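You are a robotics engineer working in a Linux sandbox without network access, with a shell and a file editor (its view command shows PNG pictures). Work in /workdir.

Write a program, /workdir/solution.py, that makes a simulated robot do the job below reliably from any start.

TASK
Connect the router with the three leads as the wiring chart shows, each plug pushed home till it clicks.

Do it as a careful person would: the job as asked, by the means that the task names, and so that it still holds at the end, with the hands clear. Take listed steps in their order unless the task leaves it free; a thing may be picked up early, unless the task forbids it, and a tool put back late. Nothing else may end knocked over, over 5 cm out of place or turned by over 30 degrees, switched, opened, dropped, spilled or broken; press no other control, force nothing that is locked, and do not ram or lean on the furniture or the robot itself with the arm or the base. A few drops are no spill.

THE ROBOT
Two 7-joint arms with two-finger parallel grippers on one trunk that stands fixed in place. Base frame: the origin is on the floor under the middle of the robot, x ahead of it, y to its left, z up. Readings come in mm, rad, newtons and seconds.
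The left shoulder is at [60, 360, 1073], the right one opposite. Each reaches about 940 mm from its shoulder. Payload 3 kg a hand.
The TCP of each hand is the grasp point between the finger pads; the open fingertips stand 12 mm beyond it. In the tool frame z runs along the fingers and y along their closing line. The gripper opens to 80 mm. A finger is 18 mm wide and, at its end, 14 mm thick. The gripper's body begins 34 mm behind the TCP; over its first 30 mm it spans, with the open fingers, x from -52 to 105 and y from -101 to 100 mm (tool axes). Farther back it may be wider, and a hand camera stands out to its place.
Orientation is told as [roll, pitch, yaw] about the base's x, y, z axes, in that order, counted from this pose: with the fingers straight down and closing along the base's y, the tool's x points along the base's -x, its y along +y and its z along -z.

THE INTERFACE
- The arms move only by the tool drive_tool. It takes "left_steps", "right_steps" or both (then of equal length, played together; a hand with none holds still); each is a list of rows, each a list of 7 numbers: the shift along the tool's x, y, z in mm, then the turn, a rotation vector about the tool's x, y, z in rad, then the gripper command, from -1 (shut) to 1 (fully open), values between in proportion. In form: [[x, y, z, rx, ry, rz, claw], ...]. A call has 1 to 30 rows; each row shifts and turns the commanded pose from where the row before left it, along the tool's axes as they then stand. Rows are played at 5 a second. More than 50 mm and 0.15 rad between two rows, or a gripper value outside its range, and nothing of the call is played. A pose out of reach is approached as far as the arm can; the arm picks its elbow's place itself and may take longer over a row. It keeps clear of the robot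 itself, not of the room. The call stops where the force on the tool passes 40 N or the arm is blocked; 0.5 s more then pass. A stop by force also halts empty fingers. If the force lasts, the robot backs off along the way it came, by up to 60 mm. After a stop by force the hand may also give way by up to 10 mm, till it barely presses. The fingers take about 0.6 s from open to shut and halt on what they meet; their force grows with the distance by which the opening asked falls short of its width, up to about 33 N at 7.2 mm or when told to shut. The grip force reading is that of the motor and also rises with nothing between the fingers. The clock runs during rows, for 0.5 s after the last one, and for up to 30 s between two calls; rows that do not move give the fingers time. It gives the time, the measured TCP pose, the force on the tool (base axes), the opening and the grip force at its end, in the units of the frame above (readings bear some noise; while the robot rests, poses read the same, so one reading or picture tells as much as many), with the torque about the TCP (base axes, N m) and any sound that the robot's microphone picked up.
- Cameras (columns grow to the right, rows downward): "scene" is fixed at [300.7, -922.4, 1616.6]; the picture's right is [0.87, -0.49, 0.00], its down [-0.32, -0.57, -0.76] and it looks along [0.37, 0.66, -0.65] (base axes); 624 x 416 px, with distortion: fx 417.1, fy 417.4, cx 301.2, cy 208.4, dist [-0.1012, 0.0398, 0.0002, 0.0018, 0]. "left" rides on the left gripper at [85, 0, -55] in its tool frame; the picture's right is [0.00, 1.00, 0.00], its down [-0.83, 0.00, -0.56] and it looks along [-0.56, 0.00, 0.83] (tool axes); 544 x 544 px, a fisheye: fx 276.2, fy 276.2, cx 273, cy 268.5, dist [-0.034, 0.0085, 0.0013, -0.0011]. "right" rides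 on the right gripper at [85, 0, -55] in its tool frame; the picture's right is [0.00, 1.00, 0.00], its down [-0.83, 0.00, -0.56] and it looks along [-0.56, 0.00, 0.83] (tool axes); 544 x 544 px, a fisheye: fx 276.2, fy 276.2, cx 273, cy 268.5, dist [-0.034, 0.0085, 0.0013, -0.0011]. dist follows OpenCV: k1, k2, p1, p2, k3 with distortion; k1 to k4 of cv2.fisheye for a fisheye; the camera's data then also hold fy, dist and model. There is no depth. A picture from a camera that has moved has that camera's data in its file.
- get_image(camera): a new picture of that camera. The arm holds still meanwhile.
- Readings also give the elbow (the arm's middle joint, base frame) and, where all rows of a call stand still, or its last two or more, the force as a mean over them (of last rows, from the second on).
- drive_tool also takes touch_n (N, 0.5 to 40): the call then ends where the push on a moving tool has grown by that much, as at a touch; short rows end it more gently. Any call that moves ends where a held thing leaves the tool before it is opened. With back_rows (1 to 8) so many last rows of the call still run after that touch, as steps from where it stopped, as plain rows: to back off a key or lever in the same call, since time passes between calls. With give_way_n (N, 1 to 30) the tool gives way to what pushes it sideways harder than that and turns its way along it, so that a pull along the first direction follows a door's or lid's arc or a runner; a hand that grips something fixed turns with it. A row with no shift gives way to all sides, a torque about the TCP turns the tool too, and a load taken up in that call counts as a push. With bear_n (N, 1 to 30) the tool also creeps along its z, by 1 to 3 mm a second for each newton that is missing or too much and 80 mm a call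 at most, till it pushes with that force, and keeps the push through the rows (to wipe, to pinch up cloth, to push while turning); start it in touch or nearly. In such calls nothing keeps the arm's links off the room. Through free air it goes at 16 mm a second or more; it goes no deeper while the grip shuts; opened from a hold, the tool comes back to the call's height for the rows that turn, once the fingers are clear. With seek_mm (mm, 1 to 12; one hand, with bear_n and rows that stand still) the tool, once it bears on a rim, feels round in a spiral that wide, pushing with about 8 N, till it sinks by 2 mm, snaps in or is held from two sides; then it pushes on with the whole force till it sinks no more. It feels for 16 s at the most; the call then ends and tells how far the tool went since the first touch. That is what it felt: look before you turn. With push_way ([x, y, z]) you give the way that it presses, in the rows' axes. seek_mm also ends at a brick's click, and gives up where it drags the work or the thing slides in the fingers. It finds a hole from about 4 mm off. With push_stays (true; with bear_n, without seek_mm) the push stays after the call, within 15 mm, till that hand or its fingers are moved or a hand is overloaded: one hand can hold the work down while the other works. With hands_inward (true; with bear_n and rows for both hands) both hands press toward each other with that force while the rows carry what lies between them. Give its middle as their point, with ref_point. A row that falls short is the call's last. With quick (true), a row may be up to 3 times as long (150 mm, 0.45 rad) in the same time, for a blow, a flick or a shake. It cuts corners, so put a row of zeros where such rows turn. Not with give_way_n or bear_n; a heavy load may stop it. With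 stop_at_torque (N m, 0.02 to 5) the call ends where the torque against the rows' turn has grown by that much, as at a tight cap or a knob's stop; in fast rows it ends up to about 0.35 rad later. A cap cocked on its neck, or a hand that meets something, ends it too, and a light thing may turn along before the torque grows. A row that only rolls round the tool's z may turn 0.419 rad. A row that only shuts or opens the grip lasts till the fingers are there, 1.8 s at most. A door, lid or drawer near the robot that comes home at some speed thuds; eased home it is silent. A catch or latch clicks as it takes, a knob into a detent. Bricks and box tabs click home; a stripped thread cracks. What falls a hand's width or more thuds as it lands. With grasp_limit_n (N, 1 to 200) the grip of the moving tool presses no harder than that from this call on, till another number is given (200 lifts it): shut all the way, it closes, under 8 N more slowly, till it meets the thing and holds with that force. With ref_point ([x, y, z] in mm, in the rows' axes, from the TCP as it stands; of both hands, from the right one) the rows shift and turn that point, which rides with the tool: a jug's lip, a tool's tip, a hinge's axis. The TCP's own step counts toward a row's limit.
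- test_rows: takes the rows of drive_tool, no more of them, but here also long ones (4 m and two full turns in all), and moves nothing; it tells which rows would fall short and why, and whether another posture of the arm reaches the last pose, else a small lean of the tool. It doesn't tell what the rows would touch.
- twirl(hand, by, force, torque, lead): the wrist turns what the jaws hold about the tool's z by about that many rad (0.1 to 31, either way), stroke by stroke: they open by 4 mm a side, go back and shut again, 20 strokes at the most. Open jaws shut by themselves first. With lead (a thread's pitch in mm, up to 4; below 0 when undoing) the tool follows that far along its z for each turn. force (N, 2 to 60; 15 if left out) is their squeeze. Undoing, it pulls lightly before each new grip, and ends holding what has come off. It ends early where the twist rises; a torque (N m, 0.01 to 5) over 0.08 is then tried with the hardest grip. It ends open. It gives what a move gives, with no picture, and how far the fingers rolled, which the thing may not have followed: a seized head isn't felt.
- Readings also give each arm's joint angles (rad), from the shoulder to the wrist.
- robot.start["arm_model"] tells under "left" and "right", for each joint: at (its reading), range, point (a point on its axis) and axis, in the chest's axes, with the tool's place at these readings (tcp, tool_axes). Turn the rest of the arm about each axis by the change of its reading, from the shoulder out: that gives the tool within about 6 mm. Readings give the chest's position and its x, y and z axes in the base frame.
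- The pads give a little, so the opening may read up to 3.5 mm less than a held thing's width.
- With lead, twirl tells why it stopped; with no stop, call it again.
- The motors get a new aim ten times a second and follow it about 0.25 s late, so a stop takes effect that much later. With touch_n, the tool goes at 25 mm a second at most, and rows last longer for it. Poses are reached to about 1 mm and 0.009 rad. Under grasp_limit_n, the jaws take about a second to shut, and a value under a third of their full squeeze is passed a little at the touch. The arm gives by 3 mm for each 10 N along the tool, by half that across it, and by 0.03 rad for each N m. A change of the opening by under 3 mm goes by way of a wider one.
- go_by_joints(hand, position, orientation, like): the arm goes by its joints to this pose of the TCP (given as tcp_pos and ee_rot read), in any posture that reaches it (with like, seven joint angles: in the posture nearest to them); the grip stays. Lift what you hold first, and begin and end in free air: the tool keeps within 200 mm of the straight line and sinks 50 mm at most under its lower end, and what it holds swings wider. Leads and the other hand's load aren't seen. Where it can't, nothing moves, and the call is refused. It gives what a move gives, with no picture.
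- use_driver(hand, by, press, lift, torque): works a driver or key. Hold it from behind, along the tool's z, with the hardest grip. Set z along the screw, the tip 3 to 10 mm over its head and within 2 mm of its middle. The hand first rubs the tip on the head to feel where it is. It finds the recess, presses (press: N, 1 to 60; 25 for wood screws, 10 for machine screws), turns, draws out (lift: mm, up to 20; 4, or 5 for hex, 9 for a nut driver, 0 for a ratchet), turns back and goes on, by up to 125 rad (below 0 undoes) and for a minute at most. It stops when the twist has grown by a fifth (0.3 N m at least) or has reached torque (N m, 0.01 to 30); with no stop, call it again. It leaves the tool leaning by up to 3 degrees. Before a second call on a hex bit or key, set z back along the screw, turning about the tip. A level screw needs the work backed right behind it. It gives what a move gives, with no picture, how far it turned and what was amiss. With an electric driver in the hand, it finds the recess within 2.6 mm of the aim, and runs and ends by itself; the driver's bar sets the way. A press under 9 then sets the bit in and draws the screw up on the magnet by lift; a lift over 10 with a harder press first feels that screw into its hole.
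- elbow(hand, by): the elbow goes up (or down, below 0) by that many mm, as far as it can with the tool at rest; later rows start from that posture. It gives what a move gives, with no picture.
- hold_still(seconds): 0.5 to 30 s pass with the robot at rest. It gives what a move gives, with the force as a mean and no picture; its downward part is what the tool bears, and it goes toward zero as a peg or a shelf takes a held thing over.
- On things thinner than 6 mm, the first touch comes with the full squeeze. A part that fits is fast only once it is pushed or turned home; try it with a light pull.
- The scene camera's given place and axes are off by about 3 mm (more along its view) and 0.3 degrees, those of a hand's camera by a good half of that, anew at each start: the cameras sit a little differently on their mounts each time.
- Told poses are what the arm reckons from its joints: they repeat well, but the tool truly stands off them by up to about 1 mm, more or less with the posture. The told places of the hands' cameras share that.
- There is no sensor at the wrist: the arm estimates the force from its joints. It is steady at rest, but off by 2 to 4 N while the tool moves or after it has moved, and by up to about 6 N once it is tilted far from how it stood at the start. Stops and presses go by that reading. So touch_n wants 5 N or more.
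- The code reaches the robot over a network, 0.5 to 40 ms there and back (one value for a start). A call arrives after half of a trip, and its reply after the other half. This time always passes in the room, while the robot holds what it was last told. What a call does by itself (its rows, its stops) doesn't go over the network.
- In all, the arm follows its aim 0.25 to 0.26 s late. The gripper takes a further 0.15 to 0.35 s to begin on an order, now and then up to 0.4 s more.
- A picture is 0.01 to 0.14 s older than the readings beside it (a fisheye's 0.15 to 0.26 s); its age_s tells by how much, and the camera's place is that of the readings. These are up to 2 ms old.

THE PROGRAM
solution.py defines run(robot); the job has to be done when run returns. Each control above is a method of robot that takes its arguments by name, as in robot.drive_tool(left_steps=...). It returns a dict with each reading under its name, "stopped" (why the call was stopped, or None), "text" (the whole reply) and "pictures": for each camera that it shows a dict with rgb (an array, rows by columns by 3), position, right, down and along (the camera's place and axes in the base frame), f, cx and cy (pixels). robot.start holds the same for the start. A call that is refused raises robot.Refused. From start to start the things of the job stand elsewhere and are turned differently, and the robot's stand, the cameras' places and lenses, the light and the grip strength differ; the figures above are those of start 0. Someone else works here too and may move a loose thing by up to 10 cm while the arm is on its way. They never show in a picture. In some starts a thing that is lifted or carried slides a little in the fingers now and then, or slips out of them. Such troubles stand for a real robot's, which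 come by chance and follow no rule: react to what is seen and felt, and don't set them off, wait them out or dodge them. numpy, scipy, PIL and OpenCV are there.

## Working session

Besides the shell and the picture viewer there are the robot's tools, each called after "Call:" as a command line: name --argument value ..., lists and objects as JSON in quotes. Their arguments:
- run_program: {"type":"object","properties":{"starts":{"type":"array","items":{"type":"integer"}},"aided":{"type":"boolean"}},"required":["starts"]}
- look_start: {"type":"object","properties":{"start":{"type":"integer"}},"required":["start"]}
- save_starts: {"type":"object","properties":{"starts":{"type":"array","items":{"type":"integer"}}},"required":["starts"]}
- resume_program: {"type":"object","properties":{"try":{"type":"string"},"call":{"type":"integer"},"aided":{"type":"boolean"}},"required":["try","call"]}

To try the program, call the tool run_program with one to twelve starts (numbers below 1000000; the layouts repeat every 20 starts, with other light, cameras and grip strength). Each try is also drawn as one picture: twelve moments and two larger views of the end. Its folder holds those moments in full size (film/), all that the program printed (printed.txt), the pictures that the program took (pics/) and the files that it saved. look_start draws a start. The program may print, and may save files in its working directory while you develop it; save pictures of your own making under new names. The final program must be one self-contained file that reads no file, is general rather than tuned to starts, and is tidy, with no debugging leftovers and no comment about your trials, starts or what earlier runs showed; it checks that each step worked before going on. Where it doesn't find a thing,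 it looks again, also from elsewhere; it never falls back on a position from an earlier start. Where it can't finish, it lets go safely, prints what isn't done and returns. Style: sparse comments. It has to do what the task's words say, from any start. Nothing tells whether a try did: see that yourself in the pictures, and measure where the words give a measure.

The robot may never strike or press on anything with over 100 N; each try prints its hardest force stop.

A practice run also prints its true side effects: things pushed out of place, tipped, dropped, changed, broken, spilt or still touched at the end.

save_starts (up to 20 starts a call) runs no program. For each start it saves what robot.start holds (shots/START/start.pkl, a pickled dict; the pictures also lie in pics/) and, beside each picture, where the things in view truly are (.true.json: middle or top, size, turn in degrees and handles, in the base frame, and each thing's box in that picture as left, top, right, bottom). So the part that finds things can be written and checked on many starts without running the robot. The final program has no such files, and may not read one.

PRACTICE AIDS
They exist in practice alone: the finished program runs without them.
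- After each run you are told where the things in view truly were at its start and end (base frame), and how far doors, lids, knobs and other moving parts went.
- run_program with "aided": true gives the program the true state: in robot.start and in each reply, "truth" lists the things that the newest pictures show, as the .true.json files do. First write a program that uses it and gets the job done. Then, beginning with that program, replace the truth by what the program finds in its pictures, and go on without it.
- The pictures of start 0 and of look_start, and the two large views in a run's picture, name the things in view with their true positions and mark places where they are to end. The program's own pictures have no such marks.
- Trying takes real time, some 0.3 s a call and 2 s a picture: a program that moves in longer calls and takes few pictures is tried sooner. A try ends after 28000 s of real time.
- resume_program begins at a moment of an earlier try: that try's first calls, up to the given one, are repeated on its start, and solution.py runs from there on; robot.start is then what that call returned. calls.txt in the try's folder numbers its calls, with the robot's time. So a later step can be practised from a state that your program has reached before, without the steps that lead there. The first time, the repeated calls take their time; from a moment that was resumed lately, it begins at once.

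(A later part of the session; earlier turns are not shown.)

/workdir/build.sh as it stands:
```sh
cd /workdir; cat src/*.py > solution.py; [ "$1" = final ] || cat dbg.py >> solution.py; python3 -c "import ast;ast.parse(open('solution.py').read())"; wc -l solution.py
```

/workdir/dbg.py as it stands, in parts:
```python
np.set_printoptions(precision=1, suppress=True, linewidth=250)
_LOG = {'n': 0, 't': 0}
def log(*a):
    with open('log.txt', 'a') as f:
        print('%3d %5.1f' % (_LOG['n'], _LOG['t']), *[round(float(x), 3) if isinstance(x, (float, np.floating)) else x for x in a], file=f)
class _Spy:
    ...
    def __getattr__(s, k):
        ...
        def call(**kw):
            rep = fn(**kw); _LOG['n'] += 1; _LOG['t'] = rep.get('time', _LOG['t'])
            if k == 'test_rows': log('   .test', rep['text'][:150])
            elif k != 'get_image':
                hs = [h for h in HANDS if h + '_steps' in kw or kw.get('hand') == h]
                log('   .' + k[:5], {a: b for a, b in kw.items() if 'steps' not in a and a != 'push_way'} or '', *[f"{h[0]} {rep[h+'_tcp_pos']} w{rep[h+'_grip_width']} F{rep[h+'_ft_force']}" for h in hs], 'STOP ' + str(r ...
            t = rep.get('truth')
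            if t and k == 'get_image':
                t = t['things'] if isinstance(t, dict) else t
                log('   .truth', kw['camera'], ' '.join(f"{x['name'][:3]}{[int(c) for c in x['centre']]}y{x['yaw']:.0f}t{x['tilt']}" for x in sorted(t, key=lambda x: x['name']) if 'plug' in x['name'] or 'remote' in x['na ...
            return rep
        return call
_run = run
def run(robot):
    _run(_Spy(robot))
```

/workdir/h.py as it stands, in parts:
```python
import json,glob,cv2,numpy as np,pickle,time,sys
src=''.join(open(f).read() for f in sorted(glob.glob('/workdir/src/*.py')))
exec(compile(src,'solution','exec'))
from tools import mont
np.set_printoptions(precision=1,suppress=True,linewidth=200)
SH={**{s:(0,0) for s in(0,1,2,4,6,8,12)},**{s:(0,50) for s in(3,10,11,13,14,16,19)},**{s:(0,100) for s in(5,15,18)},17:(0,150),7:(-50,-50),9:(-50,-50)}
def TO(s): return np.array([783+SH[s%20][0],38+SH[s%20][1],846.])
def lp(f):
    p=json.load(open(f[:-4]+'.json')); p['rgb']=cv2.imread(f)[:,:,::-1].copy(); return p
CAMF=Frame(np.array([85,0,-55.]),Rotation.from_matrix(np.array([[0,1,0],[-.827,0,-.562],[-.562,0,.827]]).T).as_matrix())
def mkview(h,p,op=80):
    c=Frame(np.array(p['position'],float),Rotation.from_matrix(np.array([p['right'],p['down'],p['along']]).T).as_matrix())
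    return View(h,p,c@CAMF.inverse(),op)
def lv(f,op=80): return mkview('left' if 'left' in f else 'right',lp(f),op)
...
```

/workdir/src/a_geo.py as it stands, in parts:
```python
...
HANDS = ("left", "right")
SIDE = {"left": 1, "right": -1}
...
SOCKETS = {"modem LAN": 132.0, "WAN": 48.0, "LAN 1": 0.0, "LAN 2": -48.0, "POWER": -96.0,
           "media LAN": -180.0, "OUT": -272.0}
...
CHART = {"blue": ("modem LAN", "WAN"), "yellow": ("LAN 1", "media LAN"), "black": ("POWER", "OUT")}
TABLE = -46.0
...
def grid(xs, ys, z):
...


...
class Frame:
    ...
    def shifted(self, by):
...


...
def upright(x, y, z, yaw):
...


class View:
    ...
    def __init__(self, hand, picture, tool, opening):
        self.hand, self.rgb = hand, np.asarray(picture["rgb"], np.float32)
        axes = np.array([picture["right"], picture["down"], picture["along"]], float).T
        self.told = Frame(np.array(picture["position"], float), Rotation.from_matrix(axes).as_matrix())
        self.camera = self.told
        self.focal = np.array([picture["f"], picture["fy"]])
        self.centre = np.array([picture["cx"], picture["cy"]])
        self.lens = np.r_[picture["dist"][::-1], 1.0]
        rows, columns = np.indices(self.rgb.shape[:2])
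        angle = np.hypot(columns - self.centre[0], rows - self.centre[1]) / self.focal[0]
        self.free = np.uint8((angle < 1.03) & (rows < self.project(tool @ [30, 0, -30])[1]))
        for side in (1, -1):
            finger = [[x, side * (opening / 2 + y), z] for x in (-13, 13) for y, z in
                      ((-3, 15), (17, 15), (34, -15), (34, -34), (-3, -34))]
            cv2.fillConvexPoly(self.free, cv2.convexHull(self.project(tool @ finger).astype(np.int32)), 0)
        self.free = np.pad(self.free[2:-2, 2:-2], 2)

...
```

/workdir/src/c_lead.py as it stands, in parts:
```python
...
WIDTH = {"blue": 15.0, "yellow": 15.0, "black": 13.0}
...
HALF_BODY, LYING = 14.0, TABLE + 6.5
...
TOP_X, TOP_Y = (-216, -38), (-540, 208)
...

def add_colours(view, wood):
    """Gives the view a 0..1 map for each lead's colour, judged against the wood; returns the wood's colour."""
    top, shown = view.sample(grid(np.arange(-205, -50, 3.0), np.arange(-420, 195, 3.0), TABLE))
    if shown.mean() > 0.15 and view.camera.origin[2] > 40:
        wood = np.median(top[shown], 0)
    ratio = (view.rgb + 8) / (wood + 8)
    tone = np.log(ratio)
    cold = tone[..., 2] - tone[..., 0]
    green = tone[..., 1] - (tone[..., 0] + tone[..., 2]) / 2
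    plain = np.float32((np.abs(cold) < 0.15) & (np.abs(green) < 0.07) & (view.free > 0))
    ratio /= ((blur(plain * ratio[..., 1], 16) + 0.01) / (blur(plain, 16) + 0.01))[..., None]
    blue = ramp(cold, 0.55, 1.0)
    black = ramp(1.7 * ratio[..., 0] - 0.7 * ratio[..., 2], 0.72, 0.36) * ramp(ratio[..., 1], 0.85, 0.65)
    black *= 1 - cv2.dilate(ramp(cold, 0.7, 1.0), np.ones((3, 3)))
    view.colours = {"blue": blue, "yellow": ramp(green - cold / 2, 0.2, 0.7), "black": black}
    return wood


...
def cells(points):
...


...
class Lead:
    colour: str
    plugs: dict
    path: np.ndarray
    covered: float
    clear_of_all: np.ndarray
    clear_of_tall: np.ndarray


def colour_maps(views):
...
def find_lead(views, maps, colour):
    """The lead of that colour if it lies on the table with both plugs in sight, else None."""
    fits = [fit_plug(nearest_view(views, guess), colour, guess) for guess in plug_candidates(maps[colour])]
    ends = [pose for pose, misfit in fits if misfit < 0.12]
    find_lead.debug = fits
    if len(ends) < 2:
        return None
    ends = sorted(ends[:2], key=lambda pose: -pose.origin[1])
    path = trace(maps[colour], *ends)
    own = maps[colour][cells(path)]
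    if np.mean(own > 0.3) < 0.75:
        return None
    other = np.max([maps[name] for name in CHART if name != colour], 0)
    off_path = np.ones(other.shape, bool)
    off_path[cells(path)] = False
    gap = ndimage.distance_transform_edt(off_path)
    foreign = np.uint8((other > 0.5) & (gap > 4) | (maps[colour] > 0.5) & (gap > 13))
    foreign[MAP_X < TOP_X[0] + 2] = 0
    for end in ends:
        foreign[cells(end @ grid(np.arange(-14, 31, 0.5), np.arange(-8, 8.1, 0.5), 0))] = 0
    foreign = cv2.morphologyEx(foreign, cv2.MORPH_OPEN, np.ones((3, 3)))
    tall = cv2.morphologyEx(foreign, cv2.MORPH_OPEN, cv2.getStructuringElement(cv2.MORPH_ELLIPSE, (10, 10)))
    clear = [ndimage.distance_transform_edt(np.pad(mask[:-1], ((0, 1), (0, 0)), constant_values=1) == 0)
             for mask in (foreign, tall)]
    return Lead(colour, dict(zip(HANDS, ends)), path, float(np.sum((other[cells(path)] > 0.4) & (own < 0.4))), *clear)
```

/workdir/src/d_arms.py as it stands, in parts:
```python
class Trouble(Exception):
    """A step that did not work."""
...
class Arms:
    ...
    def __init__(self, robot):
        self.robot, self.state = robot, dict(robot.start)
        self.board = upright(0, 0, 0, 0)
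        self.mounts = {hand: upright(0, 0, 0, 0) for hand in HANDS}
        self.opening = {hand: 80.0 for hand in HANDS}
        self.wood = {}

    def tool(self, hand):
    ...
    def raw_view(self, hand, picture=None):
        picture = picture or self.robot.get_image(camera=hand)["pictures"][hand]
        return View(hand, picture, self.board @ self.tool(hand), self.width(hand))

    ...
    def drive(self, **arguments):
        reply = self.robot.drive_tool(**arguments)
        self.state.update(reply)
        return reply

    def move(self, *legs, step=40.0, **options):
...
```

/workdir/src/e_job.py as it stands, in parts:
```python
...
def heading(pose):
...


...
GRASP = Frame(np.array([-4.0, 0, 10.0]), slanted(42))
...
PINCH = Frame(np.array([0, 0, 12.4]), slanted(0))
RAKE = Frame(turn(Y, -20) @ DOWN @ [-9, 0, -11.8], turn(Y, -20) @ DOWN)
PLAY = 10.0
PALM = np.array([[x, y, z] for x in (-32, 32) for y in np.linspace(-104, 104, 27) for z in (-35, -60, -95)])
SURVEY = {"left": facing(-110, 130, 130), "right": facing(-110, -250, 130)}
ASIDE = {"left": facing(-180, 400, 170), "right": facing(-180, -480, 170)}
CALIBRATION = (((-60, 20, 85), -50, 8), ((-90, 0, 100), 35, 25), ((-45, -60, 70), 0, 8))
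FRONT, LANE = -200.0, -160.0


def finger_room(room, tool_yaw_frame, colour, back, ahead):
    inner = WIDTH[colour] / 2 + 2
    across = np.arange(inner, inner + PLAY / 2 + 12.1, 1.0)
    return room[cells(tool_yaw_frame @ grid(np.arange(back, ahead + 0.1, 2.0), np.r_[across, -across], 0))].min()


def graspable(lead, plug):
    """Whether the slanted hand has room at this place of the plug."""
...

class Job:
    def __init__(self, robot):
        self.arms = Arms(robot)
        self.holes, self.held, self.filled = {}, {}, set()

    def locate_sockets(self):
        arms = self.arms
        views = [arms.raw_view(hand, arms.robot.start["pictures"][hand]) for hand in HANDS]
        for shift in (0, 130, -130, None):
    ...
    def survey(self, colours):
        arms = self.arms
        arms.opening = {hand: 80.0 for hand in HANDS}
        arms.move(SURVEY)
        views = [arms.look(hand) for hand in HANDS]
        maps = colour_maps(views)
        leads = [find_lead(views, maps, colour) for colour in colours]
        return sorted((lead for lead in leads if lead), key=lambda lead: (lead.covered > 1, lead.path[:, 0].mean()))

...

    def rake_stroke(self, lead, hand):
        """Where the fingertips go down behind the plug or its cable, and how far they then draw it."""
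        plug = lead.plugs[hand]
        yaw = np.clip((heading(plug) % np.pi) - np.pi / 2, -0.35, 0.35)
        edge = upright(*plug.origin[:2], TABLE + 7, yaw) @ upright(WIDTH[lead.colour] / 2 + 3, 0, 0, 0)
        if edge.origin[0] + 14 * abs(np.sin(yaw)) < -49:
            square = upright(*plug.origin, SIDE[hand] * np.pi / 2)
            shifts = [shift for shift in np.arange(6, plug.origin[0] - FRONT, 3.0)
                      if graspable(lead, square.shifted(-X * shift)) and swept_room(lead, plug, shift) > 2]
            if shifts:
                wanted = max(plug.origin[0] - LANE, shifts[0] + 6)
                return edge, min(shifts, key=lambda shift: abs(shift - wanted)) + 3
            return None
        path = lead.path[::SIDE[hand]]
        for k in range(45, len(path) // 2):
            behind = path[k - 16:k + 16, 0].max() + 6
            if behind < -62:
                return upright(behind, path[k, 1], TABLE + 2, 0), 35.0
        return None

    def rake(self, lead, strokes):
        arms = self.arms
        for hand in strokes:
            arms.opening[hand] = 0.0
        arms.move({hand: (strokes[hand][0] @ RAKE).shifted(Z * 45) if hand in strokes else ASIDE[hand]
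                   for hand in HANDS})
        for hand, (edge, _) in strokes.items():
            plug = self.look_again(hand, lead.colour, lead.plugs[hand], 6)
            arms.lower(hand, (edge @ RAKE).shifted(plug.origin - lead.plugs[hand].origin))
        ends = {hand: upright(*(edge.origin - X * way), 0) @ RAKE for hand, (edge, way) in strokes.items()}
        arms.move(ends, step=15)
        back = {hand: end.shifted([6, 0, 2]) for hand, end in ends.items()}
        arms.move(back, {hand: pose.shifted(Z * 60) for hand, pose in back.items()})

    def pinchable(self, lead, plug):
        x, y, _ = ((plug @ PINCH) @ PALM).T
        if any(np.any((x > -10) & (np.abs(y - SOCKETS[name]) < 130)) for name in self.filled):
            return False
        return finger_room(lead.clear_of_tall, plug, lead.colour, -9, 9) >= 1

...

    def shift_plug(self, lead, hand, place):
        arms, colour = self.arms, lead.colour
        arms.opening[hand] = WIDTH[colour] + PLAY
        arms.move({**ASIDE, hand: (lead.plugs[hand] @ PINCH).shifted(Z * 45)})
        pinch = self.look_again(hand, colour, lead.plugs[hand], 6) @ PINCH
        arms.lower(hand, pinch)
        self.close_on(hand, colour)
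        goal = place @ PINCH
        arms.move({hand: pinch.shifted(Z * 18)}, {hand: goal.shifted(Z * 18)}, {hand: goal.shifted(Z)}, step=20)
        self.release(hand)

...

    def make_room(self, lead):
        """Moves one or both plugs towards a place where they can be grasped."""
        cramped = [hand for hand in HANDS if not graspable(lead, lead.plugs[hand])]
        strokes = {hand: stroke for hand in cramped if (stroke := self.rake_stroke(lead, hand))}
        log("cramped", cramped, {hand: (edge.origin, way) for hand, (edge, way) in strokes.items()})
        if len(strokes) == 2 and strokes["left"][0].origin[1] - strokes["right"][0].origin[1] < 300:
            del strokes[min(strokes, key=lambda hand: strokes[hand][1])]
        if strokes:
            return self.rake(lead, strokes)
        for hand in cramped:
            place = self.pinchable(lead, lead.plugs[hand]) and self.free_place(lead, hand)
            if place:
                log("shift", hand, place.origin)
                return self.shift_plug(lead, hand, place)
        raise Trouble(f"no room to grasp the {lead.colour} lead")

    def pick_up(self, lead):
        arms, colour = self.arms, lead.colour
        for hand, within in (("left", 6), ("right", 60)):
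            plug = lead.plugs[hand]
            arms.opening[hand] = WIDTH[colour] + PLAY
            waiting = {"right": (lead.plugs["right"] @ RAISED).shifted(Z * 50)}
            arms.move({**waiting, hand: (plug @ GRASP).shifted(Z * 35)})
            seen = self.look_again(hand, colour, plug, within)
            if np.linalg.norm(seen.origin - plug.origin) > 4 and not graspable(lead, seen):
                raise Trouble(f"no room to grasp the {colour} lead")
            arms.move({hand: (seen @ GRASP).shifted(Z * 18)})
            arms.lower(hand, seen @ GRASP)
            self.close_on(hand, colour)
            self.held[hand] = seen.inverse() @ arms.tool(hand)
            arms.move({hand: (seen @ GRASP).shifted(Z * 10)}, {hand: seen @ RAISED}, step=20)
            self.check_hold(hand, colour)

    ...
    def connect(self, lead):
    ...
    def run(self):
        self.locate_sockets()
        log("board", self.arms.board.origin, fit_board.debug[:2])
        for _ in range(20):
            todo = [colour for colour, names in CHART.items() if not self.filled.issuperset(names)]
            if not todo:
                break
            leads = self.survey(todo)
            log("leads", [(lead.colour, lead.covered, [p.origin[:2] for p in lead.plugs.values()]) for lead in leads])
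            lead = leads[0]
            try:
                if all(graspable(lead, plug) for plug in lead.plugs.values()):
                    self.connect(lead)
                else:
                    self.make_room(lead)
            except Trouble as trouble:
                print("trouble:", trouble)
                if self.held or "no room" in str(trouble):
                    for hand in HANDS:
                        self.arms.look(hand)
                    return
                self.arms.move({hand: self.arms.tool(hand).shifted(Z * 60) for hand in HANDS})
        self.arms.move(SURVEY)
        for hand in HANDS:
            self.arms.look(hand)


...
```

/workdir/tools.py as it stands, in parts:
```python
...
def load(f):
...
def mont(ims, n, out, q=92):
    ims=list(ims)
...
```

View /workdir/v/m.jpg

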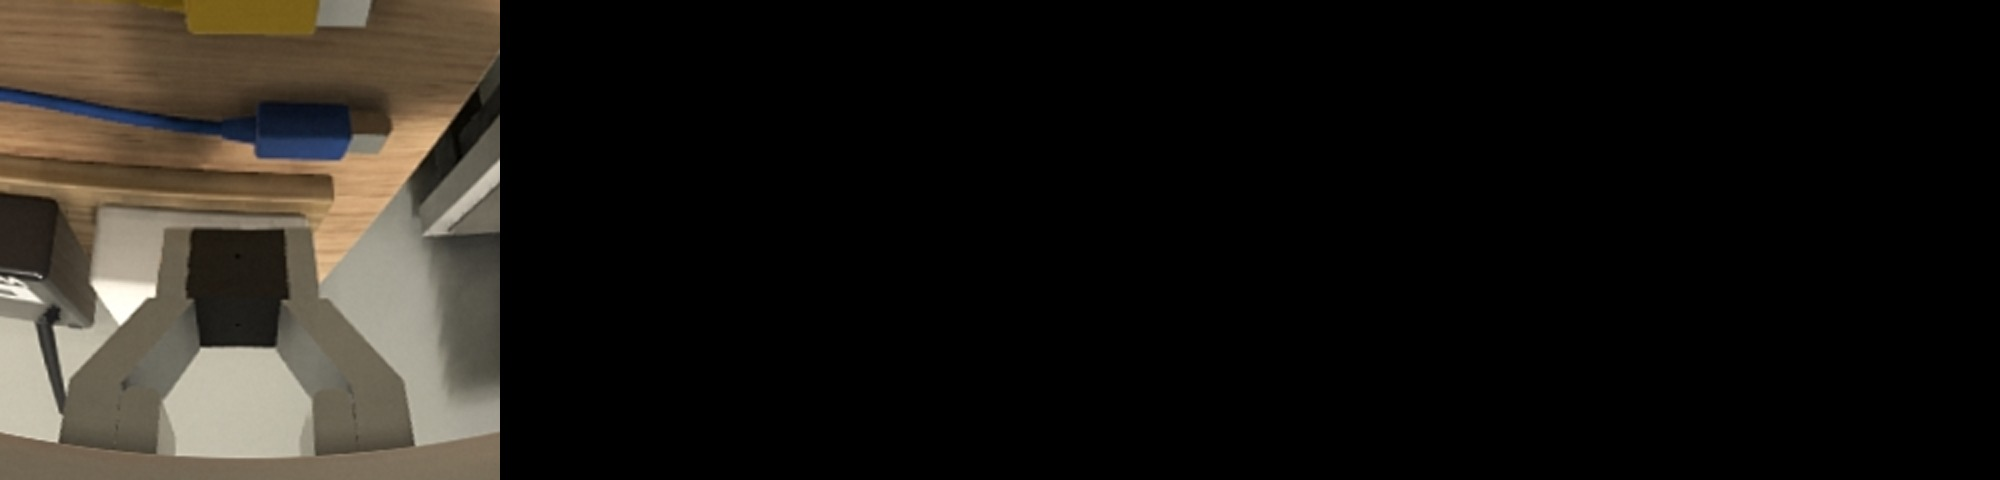

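```bash
cd /workdir && cat > t12.py <<'E'
from h import *
d='runs/009_start7/pics/'
fs=[d+f+'.png' for f in ('020_left','026_left','038_left','048_right','073_left','079_left','091_left','101_right','175_left','183_right','186_left','196_right')]
ims=[cv2.resize(lp(f)['rgb'][230:470,150:400],None,fx=2,fy=2,interpolation=cv2.INTER_CUBIC) for f in fs]
mont(ims,4,'v/m.jpg')
E
python3 t12.py
```

```text
(no output)
```

View /workdir/v/m.jpg

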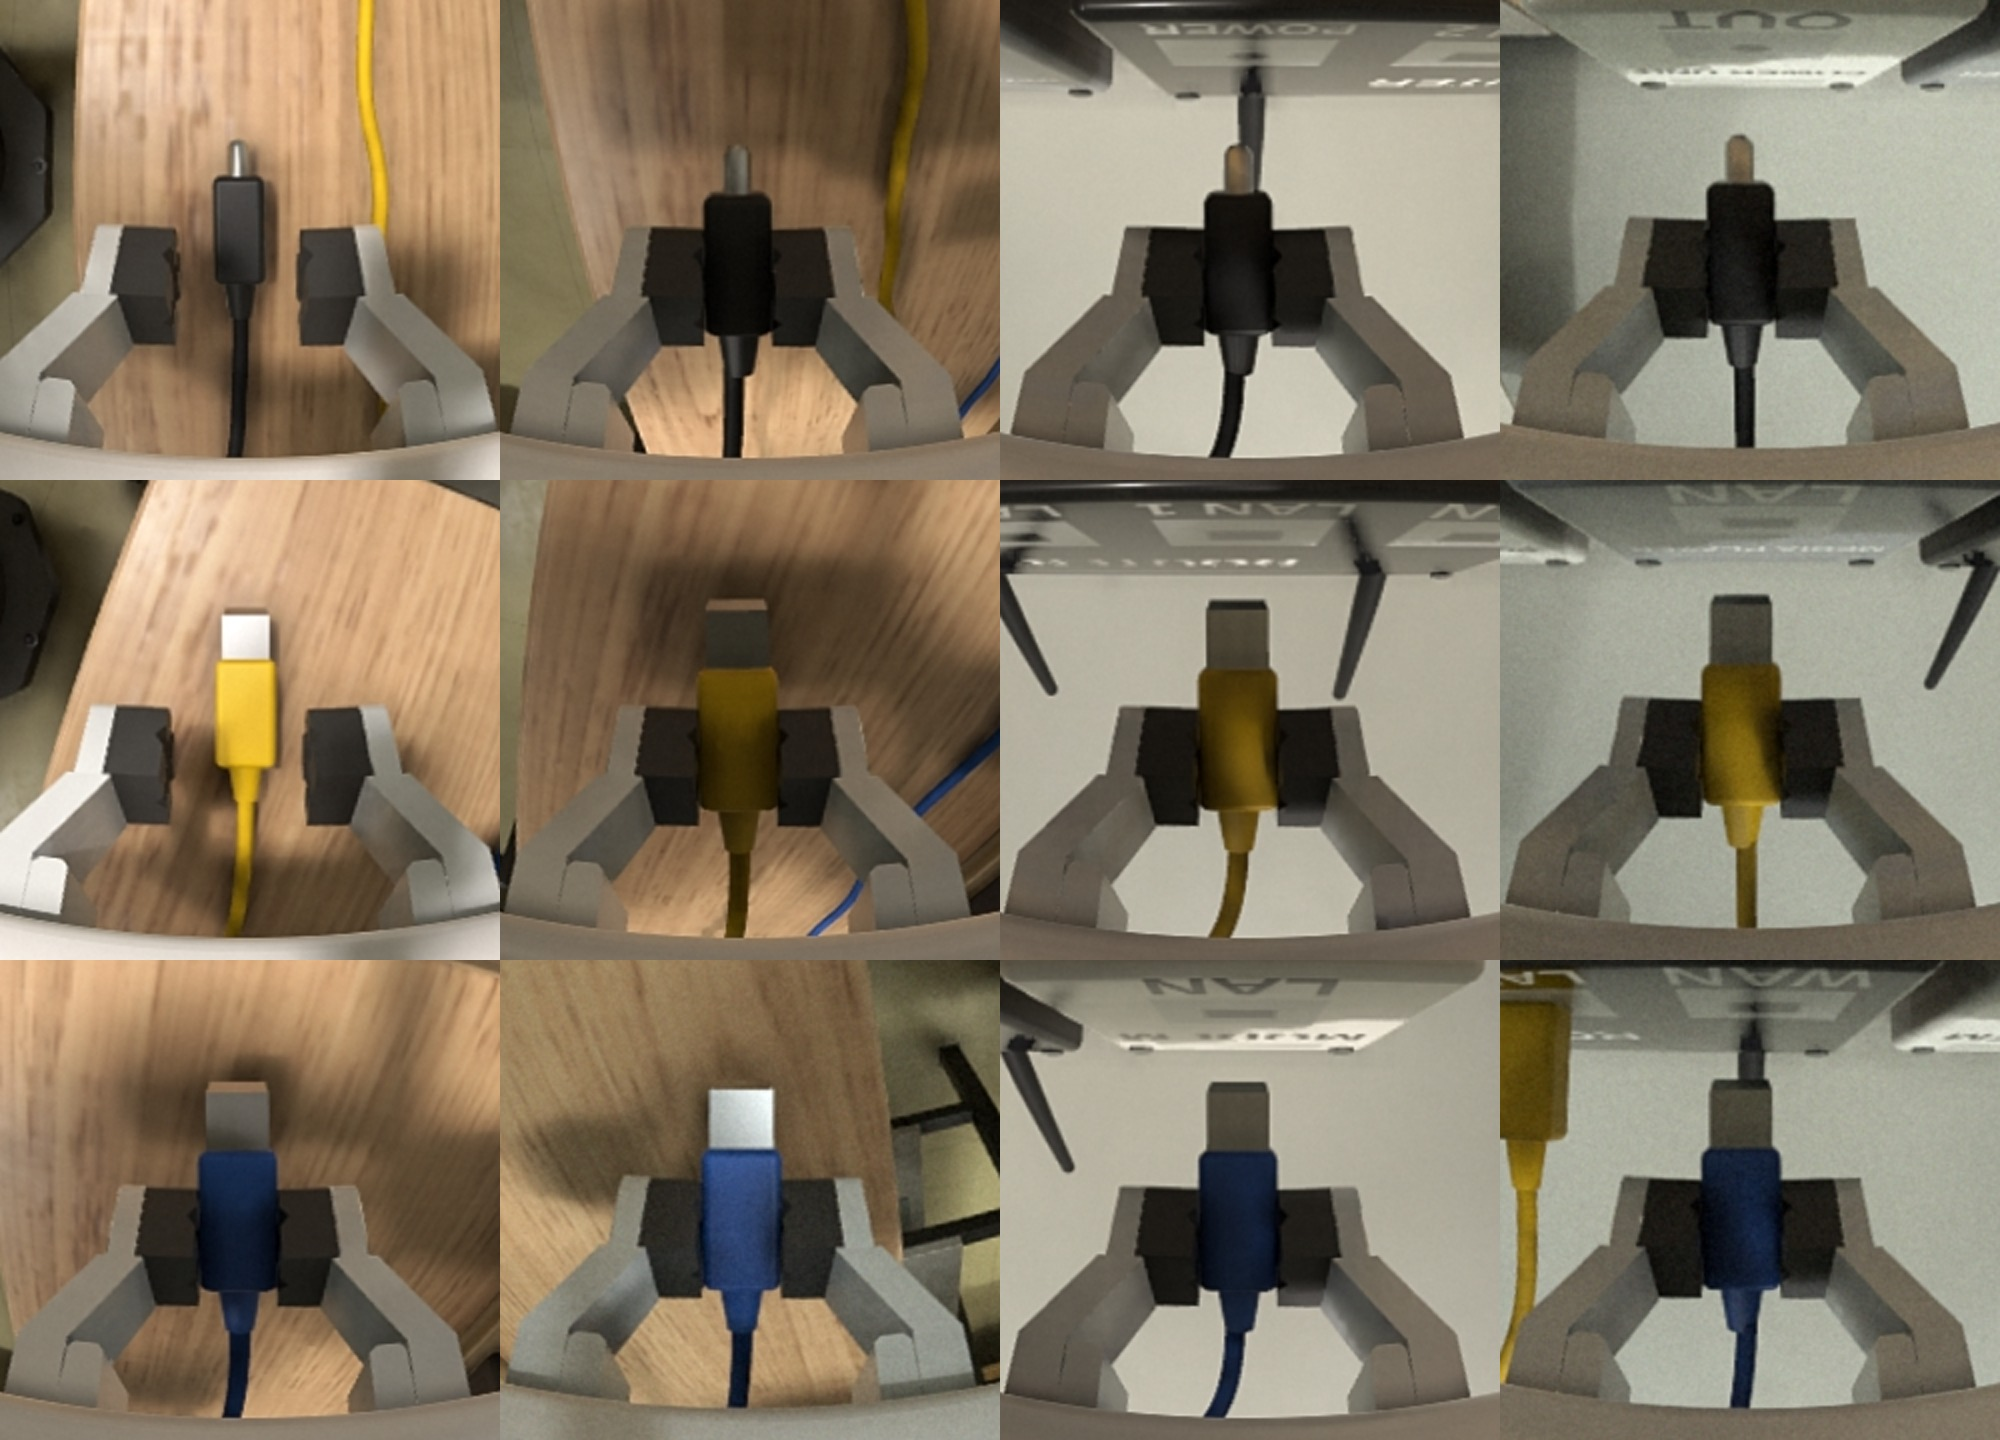

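```bash
cd /workdir && python3 - <<'E'
s=open('src/c_lead.py').read()
s=s.replace('''    clear_of_all: np.ndarray
    clear_of_tall: np.ndarray
''','''    heights: np.ndarray
''')
old=s[s.index("    foreign = cv2.morphologyEx(foreign, cv2.MORPH_OPEN, np.ones((3, 3)))"):]
new='''    heights = np.max([height * cv2.dilate(cv2.erode(foreign, disc(size)), disc(size + 4))
                      for size, height in ((3, 6.0), (9, 13.5), (21, 18.0))], 0)
    covered = np.sum((other[cells(path)] > 0.4) & (own < 0.4)) > 1
    return Lead(colour, dict(zip(HANDS, ends)), path, covered, heights)


'''
s=s.replace(old,new).replace("    covered: float","    covered: bool")
s=s.replace('''def add_colours(''','''def disc(size):
    return cv2.getStructuringElement(cv2.MORPH_ELLIPSE, (size, size))


def add_colours(''')
open('src/c_lead.py','w').write(s)

s=open('src/a_geo.py').read()
s=s.replace('''for x in (-13, 13) for y, z in
                      ((-3, 15), (17, 15), (34, -15), (34, -34), (-3, -34))]''','''for x in (-11, 11) for y, z in
                      ((0.5, 14), (17, 14), (34, -15), (34, -34), (0.5, -34))]''')
open('src/a_geo.py','w').write(s)

s=open('src/d_arms.py').read()
s=s.replace('''        self.wood = {}
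''','''        self.wood, self.at_rest = {}, True
''')
s=s.replace('''        picture = picture or self''','''        if not self.at_rest:
            self.state.update(self.robot.hold_still(seconds=0.5))
            self.at_rest = True
        picture = picture or self''')
s=s.replace('''        self.state.update(reply)
        return reply''','''        self.state.update(reply)
        self.at_rest = False
        return reply''')
open('src/d_arms.py','w').write(s)

s=open('src/e_job.py').read()
old=s[s.index("PALM = np.array"):s.index("SURVEY = ")]
s=s.replace(old,'''PALM = np.array([[x, y, z] for x in (-32, 32) for y in np.linspace(-104, 104, 27) for z in (-35, -60, -95)])
FINGER = np.array([[x, y, z] for x in np.linspace(-9, 9, 10) for y in np.linspace(0, 14, 8) for z in (11.8, 5, -3)])
''')
s=s.replace("FRONT, LANE = -200.0, -160.0","FRONT, LANE = -200.0, -168.0")
old=s[s.index("def finger_room("):s.index("class Job:")]
new='''def squared(hand, x, y):
    return upright(x, y, LYING, SIDE[hand] * np.pi / 2)


def footprint(plug, back=-24):
    return plug @ grid(np.arange(back, 28, 3.0), np.array([-7.0, 0, 7.0]), 0)


class Planner:
    """Works out where a hand has room at a lying lead, and how to make room."""

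    def __init__(self, lead, filled):
        self.lead = lead
        self.arches = [(SOCKETS[second] - 40, SOCKETS[first] + 40) for first, second in CHART.values()
                       if filled & {first, second}]

    def room(self, tool, opening):
        """The least height of fingers and palm over what lies or stands under them."""
        finger = FINGER + Y * opening / 2
        points = tool @ np.r_[PALM, finger, finger * [1, -1, 1]]
        x, y, z = points.T
        row = (y > -322) & (y < 182)
        under = [self.lead.heights[cells(points)], 11 * (row & (x > -39.5)), 49 * (row & (x > -34))]
        under += [250 * ((x > -11) & (y > low) & (y < high)) for low, high in self.arches]
        return (z - TABLE - np.max(under, 0)).min()

    def fits(self, plug, hold):
        return self.room(plug @ hold, WIDTH[self.lead.colour] + PLAY) >= 0

    def cramped(self):
        return [hand for hand, plug in self.lead.plugs.items() if not self.fits(plug, GRASP)]

    def rake_spot(self, edge, highest):
        lift = max(0, 0.5 - self.room(edge @ RAKE, 0))
        return edge.shifted(Z * lift) if edge.origin[2] + lift <= TABLE + highest else None

    def stroke(self, hand, lane=LANE):
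        """Where the fingertips go down behind the plug or its cable, and how far they then draw it."""
        lead, plug = self.lead, self.lead.plugs[hand]
        yaw = heading(plug) % np.pi - np.pi / 2
        shifts = []
        for shift in np.arange(6, plug.origin[0] - FRONT + 1, 3.0):
            if shift > 8 and lead.heights[cells(footprint(plug, -30) - X * shift)].any():
                break
            if self.fits(squared(hand, plug.origin[0] - shift, plug.origin[1]), GRASP):
                shifts.append(shift)
        if not shifts or abs(yaw) > 0.7:
            return None
        wanted = max(plug.origin[0] - lane, shifts[0] + 6)
        way = min(shifts, key=lambda shift: abs(shift - wanted)) + 3
        for back in (14, 7, 0):
            behind = upright(*(plug @ (-X * back))[:2], TABLE + 3, yaw) @ upright(WIDTH[lead.colour] / 2 + 3, 0, 0, 0)
            if edge := self.rake_spot(behind, 8.5):
                return edge, way
        path = lead.path[::SIDE[hand]]
        for k in range(45, len(path) // 2, 3):
            if edge := self.rake_spot(upright(path[k - 16:k + 16, 0].max() + 6, path[k, 1], TABLE + 2, 0), 2.5):
                return edge, min(way, 35.0)
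        return None

    def place(self, hand):
        """The nearest place with room for the grasp to which the plug can be lifted."""
        plug, other = self.lead.plugs[hand], self.lead.plugs[HANDS[hand == "left"]].origin
        if not self.fits(plug, PINCH):
            return None
        places = [squared(hand, x, y) for x in np.arange(FRONT, -144, 4)
                  for y in plug.origin[1] + np.arange(-80, 81, 8) if y < TOP_Y[1] - 25]
        span = np.clip(np.linalg.norm(plug.origin - other), 350, 378)
        for place in sorted(places, key=lambda place: np.linalg.norm(place.origin - plug.origin) +
                            2 * abs(np.linalg.norm(place.origin - other) - span)):
            if not self.lead.heights[cells(footprint(place))].any() and all(
                    self.fits(place.shifted(X * dx) @ upright(0, 0, 0, yaw), GRASP)
                    for dx, yaw in ((0, 0), (-4, 0), (4, 0), (0, 0.25), (0, -0.25))):
                return place
        return None


'''
s=s.replace(old,new)
s=s.replace(s[s.index("    def rake_stroke("):s.index("    def rake(self")],'')
s=s.replace(s[s.index("    def pinchable("):s.index("    def shift_plug(")],'')
s=s.replace("(lead.covered > 1, lead","(lead.covered, lead")
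old=s[s.index("    def make_room("):s.index("    def pick_up(")]
new='''    def make_room(self, lead, others):
        """Moves a plug or two so that the lead comes nearer to being graspable; False if nothing helps."""
        planner = Planner(lead, self.filled)
        cramped = planner.cramped()
        places = {hand: place for hand in cramped if (place := planner.place(hand))}
        strokes = {hand: stroke for hand in cramped if (stroke := planner.stroke(hand))
                   and not (hand in places and lead.plugs[hand].origin[0] < -140)}
        log("cramped", cramped, {hand: (edge.origin, way) for hand, (edge, way) in strokes.items()},
            {hand: place.origin for hand, place in places.items()})
        if len(strokes) == 2 and strokes["left"][0].origin[1] - strokes["right"][0].origin[1] < 280:
            del strokes[min(strokes, key=lambda hand: strokes[hand][1])]
        if strokes:
            self.rake(lead, strokes)
            return True
        for hand, place in places.items():
            self.shift_plug(lead, hand, place)
            return True
        for hand in cramped:
            for other in others:
                if FRONT + 20 < other.plugs[hand].origin[0] < lead.plugs[hand].origin[0]:
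                    if stroke := Planner(other, self.filled).stroke(hand, FRONT):
                        log("clearing", other.colour, hand)
                        self.rake(other, {hand: stroke})
                        return True
        return False

'''
s=s.replace(old,new)
s=s.replace("not graspable(lead, seen)","not Planner(lead, self.filled).fits(seen, GRASP)")
s=s.replace('''                if all(graspable(lead, plug) for plug in lead.plugs.values()):
                    self.connect(lead)
                else:
                    self.make_room(lead)
''','''                if not Planner(lead, self.filled).cramped():
                    self.connect(lead)
                elif not self.make_room(lead, leads[1:]):
                    raise Trouble("no room at all")
''').replace('"no room" in str','"no room at all" in str')
s=s.replace('''            lead = leads[0]
''','''            if not leads:
                print("no leads")
                return
            lead = leads[0]
''')
open('src/e_job.py','w').write(s)
s=open('dbg.py').read()
s=s.replace("_LOG = {'n': 0, 't': 0}","_LOG = {'n': 0, 't': 0, 'p': 0}")
s=s.replace("            if k == 'test_rows'","            if k == 'get_image': _LOG['p'] += 1\n            if k == 'test_rows'")
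s=s.replace("print('%3d %5.1f' % (_LOG['n'], _LOG['t'])","print('%3d %5.1f p%d' % (_LOG['n'], _LOG['t'], _LOG['p'])")
s=s.replace("_run = run\n","""_print = print
def print(*a, **k):
    _print(*a, **k)
    if 'file' not in k: log('PRINT', *a)
_run = run
""")
open('dbg.py','w').write(s)
E
sh build.sh; cat > t13.py <<'E'
from h import *
log=print
for s in (1,4,9,10,11,17):
    V,b=pickle.load(open(f'v/V{s}.pkl','rb'))
    for v in V[:2]: add_colours(v,None)
    maps=colour_maps(V[:2])
    for c in CHART:
        t=time.time();L=find_lead(V[:2],maps,c); P=Planner(L,{'POWER','OUT'} if c!='black' else set())
        print(s,c,L.covered,[(h,(k:=P.stroke(h)) and (k[0].origin,k[1]),(k:=P.place(h)) and k.origin) for h in P.cramped()],round(time.time()-t,1))
E
python3 t13.py
```

```text
804 solution.py
1 blue True [('right', None, None)] 0.5
1 yellow True [('left', (array([-108.3,  133.5,  -43. ]), np.float64(30.0)), array([-152. ,  180.8,  -39.5])), ('right', None, None)] 0.5
1 black False [('left', None, array([-200. ,   47.2,  -39.5]))] 0.6
4 blue False [('left', None, array([-184. ,  126.9,  -39.5])), ('right', None, None)] 0.5
4 yellow False [('right', None, None)] 0.5
4 black False [('left', (array([-159.9,    0.6,  -42.2]), np.float64(21.0)), array([-184. ,   14.3,  -39.5]))] 0.6
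9 blue False [('left', None, None), ('right', None, None)] 0.5
9 yellow False [('left', (array([-103. ,  115.1,  -43. ]), np.float64(60.0)), array([-152. ,  130.1,  -39.5])), ('right', None, array([-200. , -241.2,  -39.5]))] 0.7
9 black False [('left', (array([-142.5,   18.3,  -42.9]), np.float64(21.0)), array([-164. ,   33. ,  -39.5]))] 0.6
10 blue False [('left', None, None), ('right', None, None)] 0.4
10 yellow False [('left', (array([-98.2,  73.1, -43. ]), np.float64(63.0)), array([-152. ,   79. ,  -39.5])), ('right', (array([ -92.3, -292. ,  -43. ]), np.float64(45.0)), None)] 0.5
10 black False [] 0.5
11 blue True [('right', None, None)] 0.5
11 yellow False [('left', (array([-102. ,  151.2,  -43. ]), np.float64(45.0)), None)] 0.5
11 black False [('left', (array([-171.2,   61.6,  -40.2]), np.float64(21.0)), array([-200. ,   67.5,  -39.5]))] 0.5
17 blue False [('left', (array([-53.3, 151.1, -39.3]), np.float64(90.0)), None), ('right', None, None)] 0.5
17 yellow False [] 0.5
17 black False [('right', (array([-124.8, -285.2,  -43. ]), np.float64(36.0)), array([-152. , -299.1,  -39.5]))] 0.6
```

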